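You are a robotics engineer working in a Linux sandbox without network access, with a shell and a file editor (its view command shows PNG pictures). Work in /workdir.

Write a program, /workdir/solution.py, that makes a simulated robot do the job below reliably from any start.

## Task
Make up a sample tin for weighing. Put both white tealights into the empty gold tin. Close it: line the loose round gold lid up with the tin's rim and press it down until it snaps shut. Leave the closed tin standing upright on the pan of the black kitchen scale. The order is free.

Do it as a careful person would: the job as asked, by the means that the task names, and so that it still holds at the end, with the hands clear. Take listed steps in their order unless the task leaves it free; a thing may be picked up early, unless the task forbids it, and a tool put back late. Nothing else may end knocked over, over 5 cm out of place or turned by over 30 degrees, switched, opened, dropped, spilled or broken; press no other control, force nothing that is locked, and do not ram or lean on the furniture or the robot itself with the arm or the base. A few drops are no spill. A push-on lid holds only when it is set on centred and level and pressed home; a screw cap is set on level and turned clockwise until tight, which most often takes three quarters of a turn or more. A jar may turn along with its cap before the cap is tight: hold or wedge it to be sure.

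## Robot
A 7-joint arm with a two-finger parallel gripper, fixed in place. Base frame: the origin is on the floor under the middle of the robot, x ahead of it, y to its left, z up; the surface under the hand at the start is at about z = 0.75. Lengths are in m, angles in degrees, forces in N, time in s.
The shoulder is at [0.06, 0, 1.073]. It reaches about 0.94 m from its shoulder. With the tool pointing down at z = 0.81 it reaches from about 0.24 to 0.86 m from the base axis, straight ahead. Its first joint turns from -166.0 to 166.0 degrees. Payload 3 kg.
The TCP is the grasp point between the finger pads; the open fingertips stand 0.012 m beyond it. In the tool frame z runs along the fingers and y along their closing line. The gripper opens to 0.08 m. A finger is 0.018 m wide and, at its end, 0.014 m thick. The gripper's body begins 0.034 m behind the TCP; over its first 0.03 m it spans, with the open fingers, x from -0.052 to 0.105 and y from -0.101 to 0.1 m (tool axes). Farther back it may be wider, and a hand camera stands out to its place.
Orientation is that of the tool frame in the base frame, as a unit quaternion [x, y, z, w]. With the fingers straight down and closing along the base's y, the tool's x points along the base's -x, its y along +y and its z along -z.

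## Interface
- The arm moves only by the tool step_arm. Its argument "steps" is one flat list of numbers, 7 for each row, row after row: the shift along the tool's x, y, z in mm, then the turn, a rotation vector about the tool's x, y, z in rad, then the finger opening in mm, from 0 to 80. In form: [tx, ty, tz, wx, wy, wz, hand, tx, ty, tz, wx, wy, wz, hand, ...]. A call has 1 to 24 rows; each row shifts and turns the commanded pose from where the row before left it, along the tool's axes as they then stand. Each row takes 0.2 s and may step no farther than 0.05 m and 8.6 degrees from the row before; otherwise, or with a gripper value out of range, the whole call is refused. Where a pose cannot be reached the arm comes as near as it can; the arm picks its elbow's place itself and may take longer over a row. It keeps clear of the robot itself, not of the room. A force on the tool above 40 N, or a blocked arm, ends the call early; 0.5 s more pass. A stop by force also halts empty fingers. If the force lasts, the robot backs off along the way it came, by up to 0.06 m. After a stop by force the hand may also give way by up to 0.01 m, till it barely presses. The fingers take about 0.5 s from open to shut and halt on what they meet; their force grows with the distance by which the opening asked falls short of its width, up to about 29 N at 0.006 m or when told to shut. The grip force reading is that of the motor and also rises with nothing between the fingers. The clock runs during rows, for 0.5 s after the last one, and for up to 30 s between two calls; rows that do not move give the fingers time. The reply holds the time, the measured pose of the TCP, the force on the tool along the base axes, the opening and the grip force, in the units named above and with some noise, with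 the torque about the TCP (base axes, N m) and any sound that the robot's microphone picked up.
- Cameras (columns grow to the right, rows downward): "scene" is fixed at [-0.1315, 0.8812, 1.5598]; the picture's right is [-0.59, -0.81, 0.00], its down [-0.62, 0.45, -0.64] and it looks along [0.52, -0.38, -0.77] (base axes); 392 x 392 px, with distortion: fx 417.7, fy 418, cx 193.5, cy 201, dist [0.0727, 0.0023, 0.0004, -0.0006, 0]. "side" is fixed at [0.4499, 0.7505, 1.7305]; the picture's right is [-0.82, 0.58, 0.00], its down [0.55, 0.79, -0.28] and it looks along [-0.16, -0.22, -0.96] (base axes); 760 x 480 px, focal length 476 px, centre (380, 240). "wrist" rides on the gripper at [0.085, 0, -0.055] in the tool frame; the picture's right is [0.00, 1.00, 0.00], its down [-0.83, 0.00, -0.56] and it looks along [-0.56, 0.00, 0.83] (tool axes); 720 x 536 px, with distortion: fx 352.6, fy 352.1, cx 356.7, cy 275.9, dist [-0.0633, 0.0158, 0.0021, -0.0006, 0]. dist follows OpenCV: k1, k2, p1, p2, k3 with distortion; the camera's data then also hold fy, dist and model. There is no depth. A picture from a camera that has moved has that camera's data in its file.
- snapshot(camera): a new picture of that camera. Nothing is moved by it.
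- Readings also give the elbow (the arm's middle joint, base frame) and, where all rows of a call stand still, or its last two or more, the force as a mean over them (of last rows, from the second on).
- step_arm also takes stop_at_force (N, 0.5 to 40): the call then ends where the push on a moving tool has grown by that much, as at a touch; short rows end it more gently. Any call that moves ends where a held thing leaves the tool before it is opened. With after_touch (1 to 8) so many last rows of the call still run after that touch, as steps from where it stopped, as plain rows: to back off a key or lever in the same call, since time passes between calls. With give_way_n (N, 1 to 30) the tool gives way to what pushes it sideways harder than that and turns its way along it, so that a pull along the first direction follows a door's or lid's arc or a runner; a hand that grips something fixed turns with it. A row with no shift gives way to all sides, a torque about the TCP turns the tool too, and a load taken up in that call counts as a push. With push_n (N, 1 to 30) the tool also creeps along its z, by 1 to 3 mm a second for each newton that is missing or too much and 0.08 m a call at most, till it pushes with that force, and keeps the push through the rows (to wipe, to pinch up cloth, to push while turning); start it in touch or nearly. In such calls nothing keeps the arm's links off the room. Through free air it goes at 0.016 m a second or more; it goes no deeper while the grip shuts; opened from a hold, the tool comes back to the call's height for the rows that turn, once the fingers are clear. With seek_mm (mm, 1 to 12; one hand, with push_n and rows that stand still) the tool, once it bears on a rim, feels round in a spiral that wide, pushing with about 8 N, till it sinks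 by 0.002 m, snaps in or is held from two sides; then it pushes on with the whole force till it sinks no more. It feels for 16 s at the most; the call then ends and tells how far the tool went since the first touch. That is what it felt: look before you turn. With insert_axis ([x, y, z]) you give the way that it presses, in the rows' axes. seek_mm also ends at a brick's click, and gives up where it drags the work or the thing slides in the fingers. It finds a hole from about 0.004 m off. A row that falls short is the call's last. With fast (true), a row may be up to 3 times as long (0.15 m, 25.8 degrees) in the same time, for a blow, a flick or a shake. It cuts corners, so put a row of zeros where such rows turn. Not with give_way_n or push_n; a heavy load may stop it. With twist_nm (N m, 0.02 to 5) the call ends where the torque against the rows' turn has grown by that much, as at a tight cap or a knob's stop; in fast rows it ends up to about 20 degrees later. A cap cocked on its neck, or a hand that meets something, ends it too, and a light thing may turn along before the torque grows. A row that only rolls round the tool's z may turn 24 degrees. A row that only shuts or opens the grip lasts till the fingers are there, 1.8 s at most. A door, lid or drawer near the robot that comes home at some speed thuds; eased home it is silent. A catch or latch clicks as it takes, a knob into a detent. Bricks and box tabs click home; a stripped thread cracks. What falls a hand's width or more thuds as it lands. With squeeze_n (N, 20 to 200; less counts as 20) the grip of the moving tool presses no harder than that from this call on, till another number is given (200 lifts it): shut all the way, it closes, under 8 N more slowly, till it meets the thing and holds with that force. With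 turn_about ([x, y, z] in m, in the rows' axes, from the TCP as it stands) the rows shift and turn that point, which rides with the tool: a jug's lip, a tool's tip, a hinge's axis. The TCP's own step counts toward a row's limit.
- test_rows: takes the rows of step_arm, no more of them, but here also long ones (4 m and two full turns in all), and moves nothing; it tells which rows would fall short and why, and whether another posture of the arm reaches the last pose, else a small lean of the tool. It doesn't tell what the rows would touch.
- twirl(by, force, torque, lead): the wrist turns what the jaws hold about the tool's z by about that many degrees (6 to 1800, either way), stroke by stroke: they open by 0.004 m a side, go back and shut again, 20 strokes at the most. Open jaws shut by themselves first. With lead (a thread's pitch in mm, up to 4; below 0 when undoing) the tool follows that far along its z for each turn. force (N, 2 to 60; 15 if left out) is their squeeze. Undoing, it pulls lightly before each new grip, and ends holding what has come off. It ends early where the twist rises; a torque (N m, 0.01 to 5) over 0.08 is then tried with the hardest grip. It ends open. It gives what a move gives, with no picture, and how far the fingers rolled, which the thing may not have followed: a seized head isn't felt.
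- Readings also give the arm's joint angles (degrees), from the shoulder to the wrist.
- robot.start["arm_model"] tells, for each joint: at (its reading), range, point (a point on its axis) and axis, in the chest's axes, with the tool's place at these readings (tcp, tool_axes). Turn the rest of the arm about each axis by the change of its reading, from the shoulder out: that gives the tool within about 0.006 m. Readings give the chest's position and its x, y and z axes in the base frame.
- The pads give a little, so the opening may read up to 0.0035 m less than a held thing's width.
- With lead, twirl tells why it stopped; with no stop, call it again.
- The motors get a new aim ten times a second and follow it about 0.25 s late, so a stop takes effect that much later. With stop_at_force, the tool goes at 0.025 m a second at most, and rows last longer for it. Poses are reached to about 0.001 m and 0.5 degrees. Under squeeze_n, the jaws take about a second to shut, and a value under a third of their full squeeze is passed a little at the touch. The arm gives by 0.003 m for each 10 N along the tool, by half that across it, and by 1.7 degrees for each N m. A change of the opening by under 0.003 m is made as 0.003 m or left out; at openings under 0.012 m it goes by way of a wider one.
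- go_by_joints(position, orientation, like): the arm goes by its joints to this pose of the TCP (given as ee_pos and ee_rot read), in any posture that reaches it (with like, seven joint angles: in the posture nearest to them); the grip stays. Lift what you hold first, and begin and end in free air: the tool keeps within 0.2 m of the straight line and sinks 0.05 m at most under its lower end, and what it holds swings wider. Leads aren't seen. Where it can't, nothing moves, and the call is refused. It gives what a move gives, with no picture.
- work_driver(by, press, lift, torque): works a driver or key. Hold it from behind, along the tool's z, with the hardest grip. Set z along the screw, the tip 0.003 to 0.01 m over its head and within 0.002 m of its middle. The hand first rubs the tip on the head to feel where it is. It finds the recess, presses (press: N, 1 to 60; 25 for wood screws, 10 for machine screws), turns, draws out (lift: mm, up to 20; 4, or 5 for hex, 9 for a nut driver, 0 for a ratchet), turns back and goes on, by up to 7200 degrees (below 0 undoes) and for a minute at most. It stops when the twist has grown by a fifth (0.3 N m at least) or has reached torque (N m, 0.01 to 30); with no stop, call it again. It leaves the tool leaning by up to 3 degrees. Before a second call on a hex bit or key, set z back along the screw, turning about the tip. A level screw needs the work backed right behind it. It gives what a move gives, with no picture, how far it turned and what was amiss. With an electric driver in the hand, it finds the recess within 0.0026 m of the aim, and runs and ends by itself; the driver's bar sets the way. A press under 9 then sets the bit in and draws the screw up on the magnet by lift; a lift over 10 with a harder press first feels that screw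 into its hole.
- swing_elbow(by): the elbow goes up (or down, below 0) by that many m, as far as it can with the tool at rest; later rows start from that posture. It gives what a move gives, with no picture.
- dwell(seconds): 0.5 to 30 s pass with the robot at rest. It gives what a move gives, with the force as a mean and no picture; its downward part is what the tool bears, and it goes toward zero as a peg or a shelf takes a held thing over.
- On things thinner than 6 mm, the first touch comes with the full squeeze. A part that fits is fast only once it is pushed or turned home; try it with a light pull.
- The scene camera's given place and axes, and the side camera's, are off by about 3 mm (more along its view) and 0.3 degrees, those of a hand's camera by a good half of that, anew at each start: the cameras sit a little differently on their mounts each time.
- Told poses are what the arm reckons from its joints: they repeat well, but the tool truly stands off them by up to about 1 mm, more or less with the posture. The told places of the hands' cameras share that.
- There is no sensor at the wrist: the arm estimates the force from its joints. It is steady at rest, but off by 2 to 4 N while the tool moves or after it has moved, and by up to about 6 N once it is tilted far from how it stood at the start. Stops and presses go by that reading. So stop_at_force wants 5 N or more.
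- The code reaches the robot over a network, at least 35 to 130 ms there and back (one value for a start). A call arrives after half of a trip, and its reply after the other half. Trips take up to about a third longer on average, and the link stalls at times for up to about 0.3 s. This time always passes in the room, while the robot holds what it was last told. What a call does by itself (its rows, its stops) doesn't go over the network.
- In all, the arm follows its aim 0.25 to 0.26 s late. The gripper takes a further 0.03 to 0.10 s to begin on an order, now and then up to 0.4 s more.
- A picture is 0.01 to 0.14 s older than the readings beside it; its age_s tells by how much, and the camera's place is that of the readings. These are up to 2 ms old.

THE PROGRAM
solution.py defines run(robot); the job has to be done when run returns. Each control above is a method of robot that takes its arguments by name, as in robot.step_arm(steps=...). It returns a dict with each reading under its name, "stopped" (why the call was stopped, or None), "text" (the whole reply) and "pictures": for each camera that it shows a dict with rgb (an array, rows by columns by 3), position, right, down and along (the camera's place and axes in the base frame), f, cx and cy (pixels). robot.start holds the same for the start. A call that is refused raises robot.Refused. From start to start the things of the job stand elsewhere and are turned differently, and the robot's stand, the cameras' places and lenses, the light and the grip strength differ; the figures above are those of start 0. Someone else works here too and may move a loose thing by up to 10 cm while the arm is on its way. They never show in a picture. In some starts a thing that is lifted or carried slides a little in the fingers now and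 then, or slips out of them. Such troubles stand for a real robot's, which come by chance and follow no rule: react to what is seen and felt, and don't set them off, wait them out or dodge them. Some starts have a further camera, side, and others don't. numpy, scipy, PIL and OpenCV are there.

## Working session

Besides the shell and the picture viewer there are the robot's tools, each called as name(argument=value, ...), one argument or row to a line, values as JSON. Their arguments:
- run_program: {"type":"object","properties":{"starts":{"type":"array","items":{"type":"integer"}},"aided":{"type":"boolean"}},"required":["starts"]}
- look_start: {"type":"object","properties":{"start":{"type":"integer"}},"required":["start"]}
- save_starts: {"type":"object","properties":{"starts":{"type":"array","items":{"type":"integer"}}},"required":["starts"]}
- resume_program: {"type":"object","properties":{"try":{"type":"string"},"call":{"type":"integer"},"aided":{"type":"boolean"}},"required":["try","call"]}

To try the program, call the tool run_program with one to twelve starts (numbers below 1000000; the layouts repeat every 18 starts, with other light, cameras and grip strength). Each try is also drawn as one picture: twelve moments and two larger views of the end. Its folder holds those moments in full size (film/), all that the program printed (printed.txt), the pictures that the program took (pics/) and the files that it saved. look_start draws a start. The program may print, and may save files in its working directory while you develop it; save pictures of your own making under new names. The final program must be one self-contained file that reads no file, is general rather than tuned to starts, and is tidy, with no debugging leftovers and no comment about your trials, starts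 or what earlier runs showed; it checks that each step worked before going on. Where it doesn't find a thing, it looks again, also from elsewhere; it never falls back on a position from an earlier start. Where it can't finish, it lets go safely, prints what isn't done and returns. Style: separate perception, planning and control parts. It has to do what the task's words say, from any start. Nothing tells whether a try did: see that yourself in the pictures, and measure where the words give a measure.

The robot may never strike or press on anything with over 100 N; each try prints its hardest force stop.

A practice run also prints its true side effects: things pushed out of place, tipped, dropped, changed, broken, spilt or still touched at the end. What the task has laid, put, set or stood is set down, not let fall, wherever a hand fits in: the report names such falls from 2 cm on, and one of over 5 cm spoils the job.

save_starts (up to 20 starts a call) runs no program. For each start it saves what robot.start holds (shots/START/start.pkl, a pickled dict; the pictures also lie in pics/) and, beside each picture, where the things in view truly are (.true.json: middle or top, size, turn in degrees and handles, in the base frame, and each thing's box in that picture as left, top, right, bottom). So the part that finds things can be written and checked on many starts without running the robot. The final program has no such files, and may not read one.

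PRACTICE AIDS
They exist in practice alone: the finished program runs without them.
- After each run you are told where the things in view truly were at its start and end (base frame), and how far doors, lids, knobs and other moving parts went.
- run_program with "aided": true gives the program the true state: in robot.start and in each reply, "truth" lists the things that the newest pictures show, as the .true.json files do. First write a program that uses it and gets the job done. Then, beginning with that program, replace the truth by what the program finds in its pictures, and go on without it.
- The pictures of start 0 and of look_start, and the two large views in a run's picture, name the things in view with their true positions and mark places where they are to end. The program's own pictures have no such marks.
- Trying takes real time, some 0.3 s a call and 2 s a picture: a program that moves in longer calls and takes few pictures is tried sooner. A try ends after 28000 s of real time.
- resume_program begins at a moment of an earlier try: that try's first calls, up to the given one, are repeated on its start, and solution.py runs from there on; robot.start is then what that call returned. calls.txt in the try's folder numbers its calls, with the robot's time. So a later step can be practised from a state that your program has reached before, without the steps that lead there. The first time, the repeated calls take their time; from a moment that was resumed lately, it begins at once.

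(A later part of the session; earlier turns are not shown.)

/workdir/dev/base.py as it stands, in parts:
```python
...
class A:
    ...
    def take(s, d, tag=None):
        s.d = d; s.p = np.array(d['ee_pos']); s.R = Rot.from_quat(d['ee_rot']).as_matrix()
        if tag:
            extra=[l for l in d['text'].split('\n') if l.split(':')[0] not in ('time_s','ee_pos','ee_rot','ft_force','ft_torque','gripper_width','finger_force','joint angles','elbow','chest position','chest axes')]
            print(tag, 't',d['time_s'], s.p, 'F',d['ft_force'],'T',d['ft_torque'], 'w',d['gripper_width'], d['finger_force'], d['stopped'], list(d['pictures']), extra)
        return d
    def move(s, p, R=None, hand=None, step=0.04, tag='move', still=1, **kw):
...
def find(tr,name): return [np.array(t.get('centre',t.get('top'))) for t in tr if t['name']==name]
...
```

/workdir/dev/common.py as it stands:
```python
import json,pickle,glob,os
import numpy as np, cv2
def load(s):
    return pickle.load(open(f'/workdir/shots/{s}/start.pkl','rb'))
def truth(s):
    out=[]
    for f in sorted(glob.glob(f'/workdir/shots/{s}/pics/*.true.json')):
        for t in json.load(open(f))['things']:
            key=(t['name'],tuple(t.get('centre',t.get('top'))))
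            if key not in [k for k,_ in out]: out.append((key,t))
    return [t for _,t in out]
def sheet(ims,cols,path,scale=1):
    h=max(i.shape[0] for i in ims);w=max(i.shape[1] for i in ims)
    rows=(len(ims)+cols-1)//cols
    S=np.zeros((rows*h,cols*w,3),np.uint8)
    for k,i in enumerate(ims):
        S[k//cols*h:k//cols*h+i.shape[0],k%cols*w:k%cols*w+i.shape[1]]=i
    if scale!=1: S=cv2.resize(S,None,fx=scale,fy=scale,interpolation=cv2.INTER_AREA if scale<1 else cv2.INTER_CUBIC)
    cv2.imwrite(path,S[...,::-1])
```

```bash
cd /workdir; cat runs/005_start0/printed.txt; cd dev; python3 - <<'E'
from common import *
def g(n): return pickle.load(open(glob.glob(f'../runs/003_start0/{n:02d}*wrist.pkl')[0],'rb'))['pictures']['wrist']['rgb']
z=lambda im,x,y,h: cv2.resize(im[y-h:y+h,x-h:x+h],(760,760),interpolation=cv2.INTER_CUBIC)
sheet([z(g(9),363,250,95),z(g(19),363,255,95),z(g(21),355,290,105),z(g(25),360,380,145)],2,'a.png')
E
```

```text
(1, 0) tin0 [0.277 0.552 0.773] tcp [0.277  0.5517 0.8032] F [-0.3, 0.7, 1.9] [-0.05, -0.11, 0.05] None [([0.277, 0.552, 0.773], 0), ([0.277, 0.551, 0.795], 0)]
(0, 1) tin0 [0.277 0.552 0.773] tcp [0.276  0.5525 0.8094] F [-0.1, -1.8, 0.7] [0.17, -0.08, 0.08] None [([0.278, 0.552, 0.773], 0), ([0.276, 0.552, 0.801], 0)]
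(-1.5, 0) tin0 [0.278 0.552 0.773] tcp [0.2791 0.5542 0.8098] F [-0.7, -0.7, 1.4] [0.01, -0.13, 0.08] None [([0.277, 0.552, 0.773], 0), ([0.279, 0.554, 0.801], 1)]
(0, -1.5) tin0 [0.278 0.552 0.773] tcp [0.2788 0.5519 0.8098] F [-0.4, 0.3, 0.2] [0.07, -0.12, 0.05] None [([0.278, 0.552, 0.773], 0), ([0.279, 0.552, 0.802], 0)]
(2, 0) tin0 [0.278 0.552 0.773] tcp [0.2765 0.5501 0.8094] F [-1.8, 0.3, -0.8] [-0.07, -0.25, 0.12] None [([0.278, 0.552, 0.773], 0), ([0.277, 0.55, 0.801], 2)]
(0, 2) tin0 [0.278 0.552 0.773] tcp [0.2757 0.5528 0.8095] F [-1.3, -1.6, 0.3] [0.19, -0.26, 0.08] None [([0.278, 0.552, 0.773], 0), ([0.276, 0.553, 0.801], 1)]
(-2.5, 0) tin0 [0.278 0.552 0.773] tcp [0.2788 0.5549 0.8094] F [-1.1, 0.4, -0.2] [-0.04, -0.18, 0.01] None [([0.278, 0.552, 0.773], 0), ([0.279, 0.555, 0.801], 1)]
(0, -2.5) tin0 [0.278 0.552 0.773] tcp [0.2804 0.5517 0.8098] F [-1.5, -0.4, -0.2] [0.16, -0.18, -0.05] None [([0.278, 0.553, 0.773], 0), ([0.281, 0.552, 0.802], 1)]
(3, 0) tin0 [0.278 0.553 0.773] tcp [0.2774 0.551  0.8101] F [0.1, -2.1, 0.4] [0.28, -0.08, 0.05] None [([0.278, 0.553, 0.773], 0), ([0.277, 0.551, 0.802], 1)]
(0, 3) tin0 [0.278 0.553 0.773] tcp [0.2755 0.555  0.8099] F [0.8, -0.7, 0.1] [0.09, -0.09, 0.0] None [([0.279, 0.553, 0.773], 0), ([0.275, 0.555, 0.802], 0)]
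(-4, 0) tin0 [0.279 0.553 0.773] tcp [0.2806 0.5569 0.8098] F [-0.5, -1.8, -0.2] [0.25, -0.04, 0.04] None [([0.279, 0.554, 0.773], 0), ([0.281, 0.557, 0.802], 1)]
(0, -4) tin0 [0.279 0.554 0.773] tcp [0.2825 0.5529 0.8147] F [0.4, -0.1, -1.2] [0.12, -0.02, 0.03] None [([0.279, 0.554, 0.773], 0), ([0.283, 0.553, 0.802], 1)]
```

View /workdir/dev/a.png

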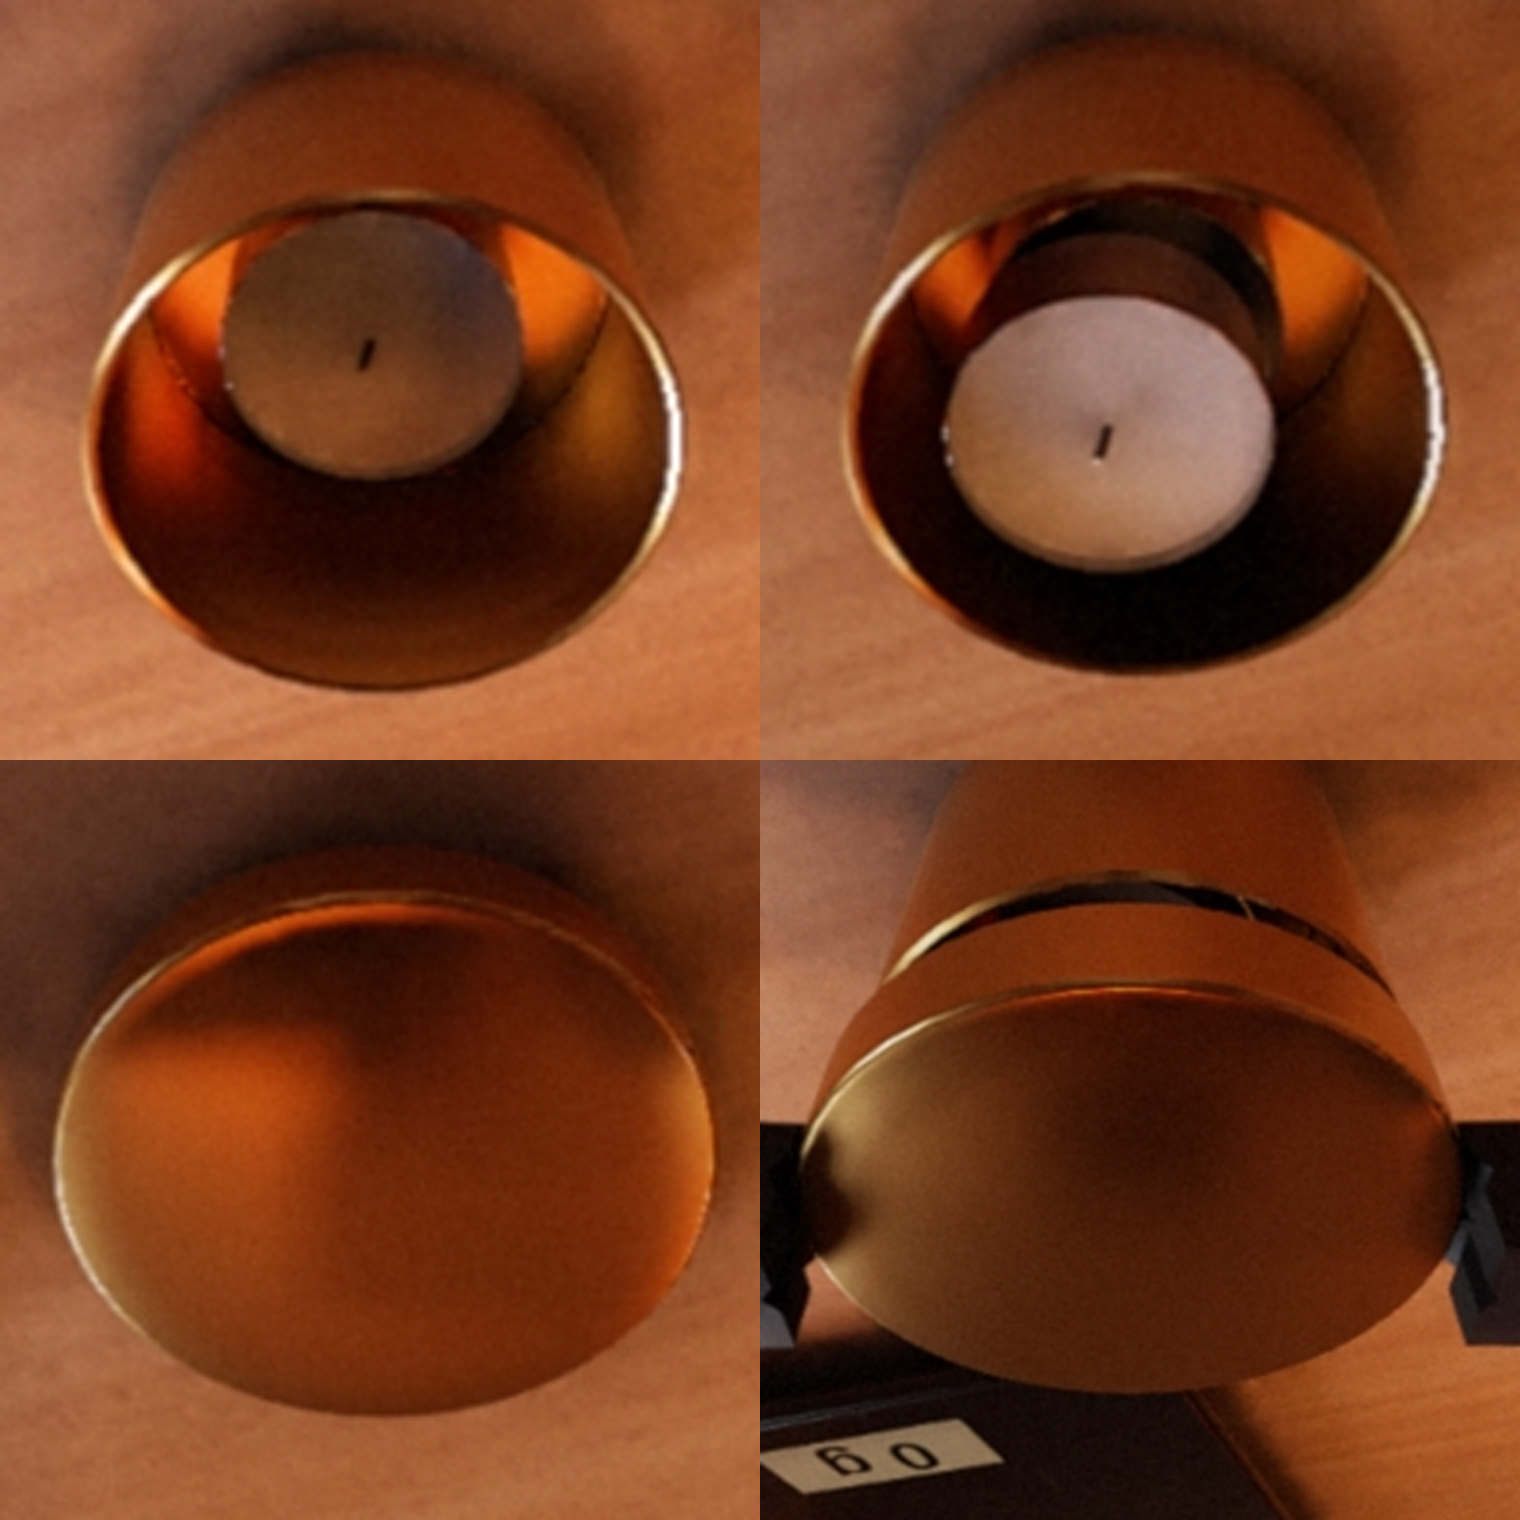

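```bash
cd /workdir; cat dev/base.py > solution.py; cat >> solution.py <<'E'
import io, contextlib
def run(robot):
    a=A(robot); R=a.R.copy(); out=[]
    def rep(tag,d):
        tr=robot.snapshot(camera='scene')['truth']
        out.append((tag,d['time_s'],'tcp',a.p,'F',d['ft_force'],d.get('heard'),d['stopped'],d.get('the tool went since the first touch'),[(x['centre'],x['tilt']) for x in tr if x['name'] in('candle tin','tin lid')]))
    for off in [(0,2),(-2,0),(2,-2),(0,-3.5)]:
      with contextlib.redirect_stdout(io.StringIO()):
        tr=robot.snapshot(camera='scene')['truth']; tin=find(tr,'candle tin')[0]; lid=find(tr,'tin lid')[0]
        o=R@[off[0]/1000,off[1]/1000,0]
        p=tin+o
        a.move([p[0],p[1],0.816],R)
        rep(('touch',off),a.take(robot.step_arm(steps=[0,0,2.,0,0,0,0]*12,stop_at_force=6)))
        rep('seek',a.take(robot.step_arm(steps=[0,0,0.,0,0,0,0]*4,push_n=7,seek_mm=4)))
        rep('up',a.take(robot.step_arm(steps=[0,0,-5.,0,0,0,0]*4)))
    for s in out: print(*s)
E
```

```text
(no output)
```

resume_program(
  try="003_start0",
  call=54,
  aided=true,
)

```text
start 0: the program ran to its end; ended at 112 s after 32 calls; force stops 0; side effects: tin/cap is still touched; picture: runs/006_start0/film.png
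truly, at the start (base frame, m): tealight middle [0.42, 0.52, 0.758], turned 0.0 degrees; candle tin middle [0.28, 0.55, 0.773], turned 0.0 degrees; tealight middle [0.18, 0.67, 0.758], turned 0.0 degrees; kitchen scale pan top [0.4, 0.788, 0.768], turned 0.0 degrees; kitchen scale tare button middle [0.455, 0.684, 0.769], slid to -0.0 (shut 0.0, open 0.002); tin lid middle [0.15, 0.55, 0.755], turned 0.0 degrees
truly, at the end (base frame, m): tealight middle [0.271, 0.551, 0.762], turned 5.0 degrees; candle tin middle [0.27, 0.55, 0.773], turned 7.0 degrees; tealight middle [0.275, 0.554, 0.779], turned 5.0 degrees; kitchen scale pan top [0.4, 0.788, 0.768], turned 0.0 degrees; tin lid middle [0.274, 0.551, 0.818], turned -3.0 degrees; kitchen scale tare button middle [0.455, 0.684, 0.769], slid to -0.0 (shut 0.0, open 0.002); kitchen scale middle [0.4, 0.77, 0.759], turned 0.0 degrees; wooden wick holder middle [-0.005, 0.74, 0.751], turned 95.0 degrees; stirring stick middle [0.253, 0.91, 0.829], turned 0.0 degrees; stirrer pot middle [0.23, 0.91, 0.79], turned 0.0 degrees; wooden wick holder middle [-0.035, 0.74, 0.751], turned 88.0 degrees; short candle wick middle [-0.095, 0.73, 0.756], turned 96.0 degrees; fragrance bottle cap middle [0.124, 0.949, 0.805], turned 14.0 degrees; fragrance bottle middle [0.124, 0.949, 0.779], turned 14.0 degrees; short candle wick middle [-0.12, 0.73, 0.756], turned 93.0 degrees; fragrance bottle cap middle [0.062, 0.931, 0.805], turned 2.0 degrees
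truly, parts that move: kitchen scale tare button slides from 0 (shut) to 2 (open) mm: -0 at the start, -0 to -0 on the way, -0 at the end
('touch', (0, 2)) 49.2 tcp [0.2755 0.5533 0.8097] F [-1.1, 0.9, 1.3] None stopped in row 6: the force on the tool changed by as much as was asked; the commanded pose now lies on the row's line, as far along as the tool got None [([0.277, 0.552, 0.773], 0), ([0.276, 0.553, 0.801], 0)]
seek 54.9 tcp [0.2788 0.5519 0.8031] F [-1.1, -0.5, 0.7] None stopped in row 4: it sank and bears again, or is held from two sides; the commanded pose is now the measured one [0.003, -0.0012, -0.0064] [([0.278, 0.552, 0.773], 0), ([0.279, 0.552, 0.795], 0)]
up 56.4 tcp [0.279  0.5517 0.8225] F [0.0, -0.7, -2.1] None None None [([0.278, 0.552, 0.773], 0), ([0.279, 0.551, 0.814], 0)]
('touch', (-2, 0)) 59.5 tcp [0.2786 0.5547 0.8093] F [0.1, -0.6, 0.9] None stopped in row 7: the force on the tool changed by as much as was asked; the commanded pose now lies on the row's line, as far along as the tool got None [([0.279, 0.552, 0.773], 0), ([0.279, 0.554, 0.801], 3)]
seek 76.8 tcp [0.2752 0.5552 0.8059] F [-0.8, -2.1, 4.7] None None [-0.0033, 0.0005, -0.0029] [([0.274, 0.55, 0.773], 0), ([0.276, 0.555, 0.798], 10)]
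up 78.2 tcp [0.2758 0.555  0.8227] F [-0.6, 0.0, -4.3] None None None [([0.274, 0.551, 0.773], 0), ([0.276, 0.555, 0.815], 11)]
('touch', (2, -2)) 81.1 tcp [0.2742 0.5495 0.8097] F [0.2, -0.6, -2.3] None stopped in row 6: the force on the tool changed by as much as was asked; the commanded pose now lies on the row's line, as far along as the tool got None [([0.274, 0.551, 0.773], 0), ([0.274, 0.549, 0.802], 1)]
seek 88.8 tcp [0.2712 0.5518 0.8022] F [0.4, -1.4, -1.5] None stopped in row 4: it sank and bears again, or is held from two sides; the commanded pose is now the measured one [-0.0036, 0.0021, -0.0072] [([0.271, 0.551, 0.773], 0), ([0.271, 0.551, 0.795], 1)]
up 90.3 tcp [0.2712 0.5519 0.8214] F [-0.2, -0.2, -3.1] None None None [([0.271, 0.551, 0.773], 0), ([0.272, 0.551, 0.814], 1)]
('touch', (0, -3.5)) 93.3 tcp [0.2742 0.5504 0.809 ] F [-0.2, -0.8, -2.4] None stopped in row 6: the force on the tool changed by as much as was asked; the commanded pose now lies on the row's line, as far along as the tool got None [([0.271, 0.551, 0.773], 0), ([0.274, 0.55, 0.802], 1)]
seek 110.5 tcp [0.2741 0.5519 0.8083] F [-1.3, -3.2, 6.1] None None [-0.0001, 0.0015, -0.0002] [([0.27, 0.551, 0.773], 1), ([0.274, 0.551, 0.801], 1)]
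up 112.0 tcp [0.274  0.5513 0.8249] F [-0.2, -0.9, -2.2] None None None [([0.27, 0.55, 0.773], 0), ([0.274, 0.551, 0.818], 1)]
```

```bash
cd /workdir; head -5 runs/006_start0/printed.txt
```

```text
('touch', (0, 2)) 49.2 tcp [0.2755 0.5533 0.8097] F [-1.1, 0.9, 1.3] None stopped in row 6: the force on the tool changed by as much as was asked; the commanded pose now lies on the row's line, as far along as the tool got None [([0.277, 0.552, 0.773], 0), ([0.276, 0.553, 0.801], 0)]
seek 54.9 tcp [0.2788 0.5519 0.8031] F [-1.1, -0.5, 0.7] None stopped in row 4: it sank and bears again, or is held from two sides; the commanded pose is now the measured one [0.003, -0.0012, -0.0064] [([0.278, 0.552, 0.773], 0), ([0.279, 0.552, 0.795], 0)]
up 56.4 tcp [0.279  0.5517 0.8225] F [0.0, -0.7, -2.1] None None None [([0.278, 0.552, 0.773], 0), ([0.279, 0.551, 0.814], 0)]
('touch', (-2, 0)) 59.5 tcp [0.2786 0.5547 0.8093] F [0.1, -0.6, 0.9] None stopped in row 7: the force on the tool changed by as much as was asked; the commanded pose now lies on the row's line, as far along as the tool got None [([0.279, 0.552, 0.773], 0), ([0.279, 0.554, 0.801], 3)]
seek 76.8 tcp [0.2752 0.5552 0.8059] F [-0.8, -2.1, 4.7] None None [-0.0033, 0.0005, -0.0029] [([0.274, 0.55, 0.773], 0), ([0.276, 0.555, 0.798], 10)]
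```

```bash
cd /workdir; cat > dev/collect.py <<'E'
import pickle
import numpy as np
from scipy.spatial.transform import Rotation
np.set_printoptions(precision=4,suppress=True,linewidth=200)
UP=np.array([0,0,1.])
def attitude(yaw, lean=0.0):
    return Rotation.from_euler('ZY', [yaw, -lean], degrees=True).as_matrix() @ np.diag([-1., 1, -1])
class Arm:
    def __init__(s, robot):
        s.robot=robot; s.opening=80; s.take(robot.start); s.n=0
    def take(s,d):
        s.d=d; s.p=np.array(d['ee_pos']); s.R=Rotation.from_quat(d['ee_rot']).as_matrix()
        if d['stopped'] or d.get('heard'): print('   !',d['time_s'],s.p,d['stopped'],d.get('heard'))
        return d
    def rows(s,rows,**kw):
        for i in range(0,len(rows),24):
            d=s.take(s.robot.step_arm(steps=[float(v) for r in rows[i:i+24] for v in (*r,s.opening)],**kw))
            if d['stopped']: break
        return d
    def glide(s,p,R,step=0.035,**kw):
        rv=Rotation.from_matrix(s.R.T@R).as_rotvec(); sh=np.array(p)-s.p
        n=int(max(1,np.ceil(np.linalg.norm(sh)/step),np.ceil(np.linalg.norm(rv)/0.14)))
        return s.rows([[*((s.R@Rotation.from_rotvec(rv*i/n).as_matrix()).T@sh*1000/n),*(rv/n)] for i in range(n)],**kw)
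    def move(s,p,R,tol=0.002,tries=3,**kw):
        errs=[]
        for i in range(tries):
            d=s.glide(p,R if (i==0 or np.linalg.norm(Rotation.from_matrix(s.R.T@R).as_rotvec())>0.01) else s.R,**kw); e=s.p-p; errs.append(np.round(e*1000,1).tolist())
            if d['stopped'] or np.linalg.norm(e)<tol: break
        if len(errs)>1 or tol<0.001: print('   errs',errs)
        return d
    def down(s,dz,**kw): return s.glide(s.p-UP*dz,s.R,**kw)
    def grip(s,w,**kw):
        s.opening=w; d=s.rows([[0]*6]*2,**kw); print('   grip',w,d['gripper_width'],d['finger_force']); return d
    def snap(s,name,cam='wrist'):
        d=s.robot.snapshot(camera=cam)
        pickle.dump(dict(pic=d['pictures'][cam],truth=d['truth'],read={k:v for k,v in s.d.items() if k not in('pictures','truth')}),open(f'{s.n:03d}_{name}.pkl','wb')); s.n+=1
        return d['truth']
def find(tr,name): return [np.array(t.get('centre',t.get('top'))) for t in tr if t['name']==name]
def az(p): return np.degrees(np.arctan2(p[1],p[0]-0.06))
def at(p,z): return np.array([p[0],p[1],z])
def run(robot):
    a=Arm(robot); tr=robot.start['truth']
    tin=find(tr,'candle tin')[0]; pan=find(tr,'kitchen scale pan')[0]
    def view(t,yaw,x,z,lean=0):
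        R=attitude(yaw,lean); a.move(t-R@[x,0,z],R)
    def near(tr,name,p):
        c=find(tr,name)
        if not c: print('not seen',name); return p
        q=min(c,key=lambda q:np.linalg.norm((q-p)[:2]))
        if np.linalg.norm((q-p)[:2])>0.008: print('MOVED',name,p,q,a.d['time_s'],a.p)
        return q
    for d in (-14,14):
        y=az(tin)+d; a.move(np.array([0.06+0.42*np.cos(np.radians(y)),0.42*np.sin(np.radians(y)),1.08]),attitude(y,-8)); tr=a.snap('survey')
    a.snap('scene','scene')
    lid=find(tr,'tin lid')[0]; tl=find(tr,'tealight')
    for dy,x,z,l in ((70,0.01,0.10,0),(0,0.038,0.075,0),(0,-0.04,0.06,-15),(-70,0.01,0.10,0),(-70,0.038,0.075,0)):
        view(at(tin,0.796),az(tin)+dy,x,z,l); tin=near(a.snap('cal'),'candle tin',tin)
    for k,t in enumerate(tl):
        yaw=az(t); R=attitude(yaw)
        view(at(t,0.767),yaw,0,0.13); t=near(a.snap('tlhi'),'tealight',t)
        view(at(t,0.767),yaw,0.0,0.05); t=near(a.snap('tllo'),'tealight',t)
        a.opening=56; a.move(at(t,0.80),R); a.down(0.80-0.770,step=0.01,stop_at_force=8); a.grip(0)
        a.move(at(t,0.85),R,step=0.02); a.snap('tlheld')
        yaw=az(tin); R=attitude(yaw)
        view(at(tin,0.796),yaw,0.038,0.075); tin=near(a.snap('tltin'),'candle tin',tin)
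        a.move(at(tin,0.83),R,tol=0.001); a.move(at(tin,0.811),R,step=0.005); a.grip(48)
        a.move(at(tin,0.84),R); a.opening=80
        view(at(tin,0.796),yaw,0.035,0.08,-20); tin=near(a.snap('inside'),'candle tin',tin)
    yaw=az(lid)-40; R=attitude(yaw)
    view(at(lid,0.761),yaw,0,0.13); lid=near(a.snap('lidhi'),'tin lid',lid)
    view(at(lid,0.761),yaw,0.038,0.075); lid=near(a.snap('lidmid'),'tin lid',lid)
    view(at(lid,0.761),yaw,0,0.05); lid=near(a.snap('lidlo'),'tin lid',lid)
    a.move(at(lid,0.78),R,tol=0.0007); a.down(a.p[2]-0.7645,step=0.005,stop_at_force=8); a.snap('lidat'); a.grip(0)
    a.move(at(lid,0.85),R,step=0.02); a.snap('lidheld')
    yaw=az(tin); R=attitude(yaw)
    view(at(tin,0.796),yaw,0.038,0.075); tr=a.snap('lidtin'); tin=near(tr,'candle tin',tin)
    for off in [(0,0)]+[(1.2*np.cos(t),1.2*np.sin(t)) for t in np.arange(6)*np.pi/3]:
        a.move(at(tin,0.8135)+np.array([*off,0])/1000,R,tol=0.0004,tries=5)
        d=a.down(0.016,step=0.002,stop_at_force=6); print('touch',off,a.p); a.snap('lidtouch')
        if a.p[2]<0.8065: break
        a.down(-0.004)
    d=a.rows([[0]*6]*8,push_n=15); print('push',a.p,d['ft_force'])
    d=a.down(-0.006,step=0.003); print('ease',a.p,d['ft_force'])
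    a.grip(80); a.down(-0.05,step=0.02)
    view(at(tin,0.799),yaw,0.038,0.075); tin=near(a.snap('closed'),'candle tin',tin)
    lean=20; R=attitude(yaw,lean)
    a.move(at(tin,0.85),R); tin=near(a.snap('closedlo'),'candle tin',tin)
    a.move(at(tin,0.825),R,tol=0.0007); a.down(0.825-0.781,step=0.005,stop_at_force=8); a.snap('tinat'); a.snap('tinat_scene','scene'); a.grip(0)
    a.down(-0.04,step=0.01); tr=a.snap('tinheld'); print([(t['centre'],t['tilt']) for t in tr if t['name'] in('candle tin','tin lid')])
    R=attitude(az(pan),lean)
    a.move(at(pan,0.86)-R@[-0.06,0,0],R,step=0.025); tr=a.snap('scaleheld'); pan=near(tr,'kitchen scale pan',pan)
    a.move(at(pan,0.815),R,step=0.02);  tr=a.snap('scaleover'); print([(t['centre'],t['tilt']) for t in tr if t['name'] in('candle tin','tin lid')], a.d['joint angles'])
    a.down(0.025,step=0.003,stop_at_force=6); a.grip(80); a.down(-0.06,step=0.015)
    view(at(pan,0.817),az(pan),-0.06,0.13,10); a.snap('final'); a.snap('final_scene','scene')
E
cp dev/collect.py solution.py
```

```text
(no output)
```

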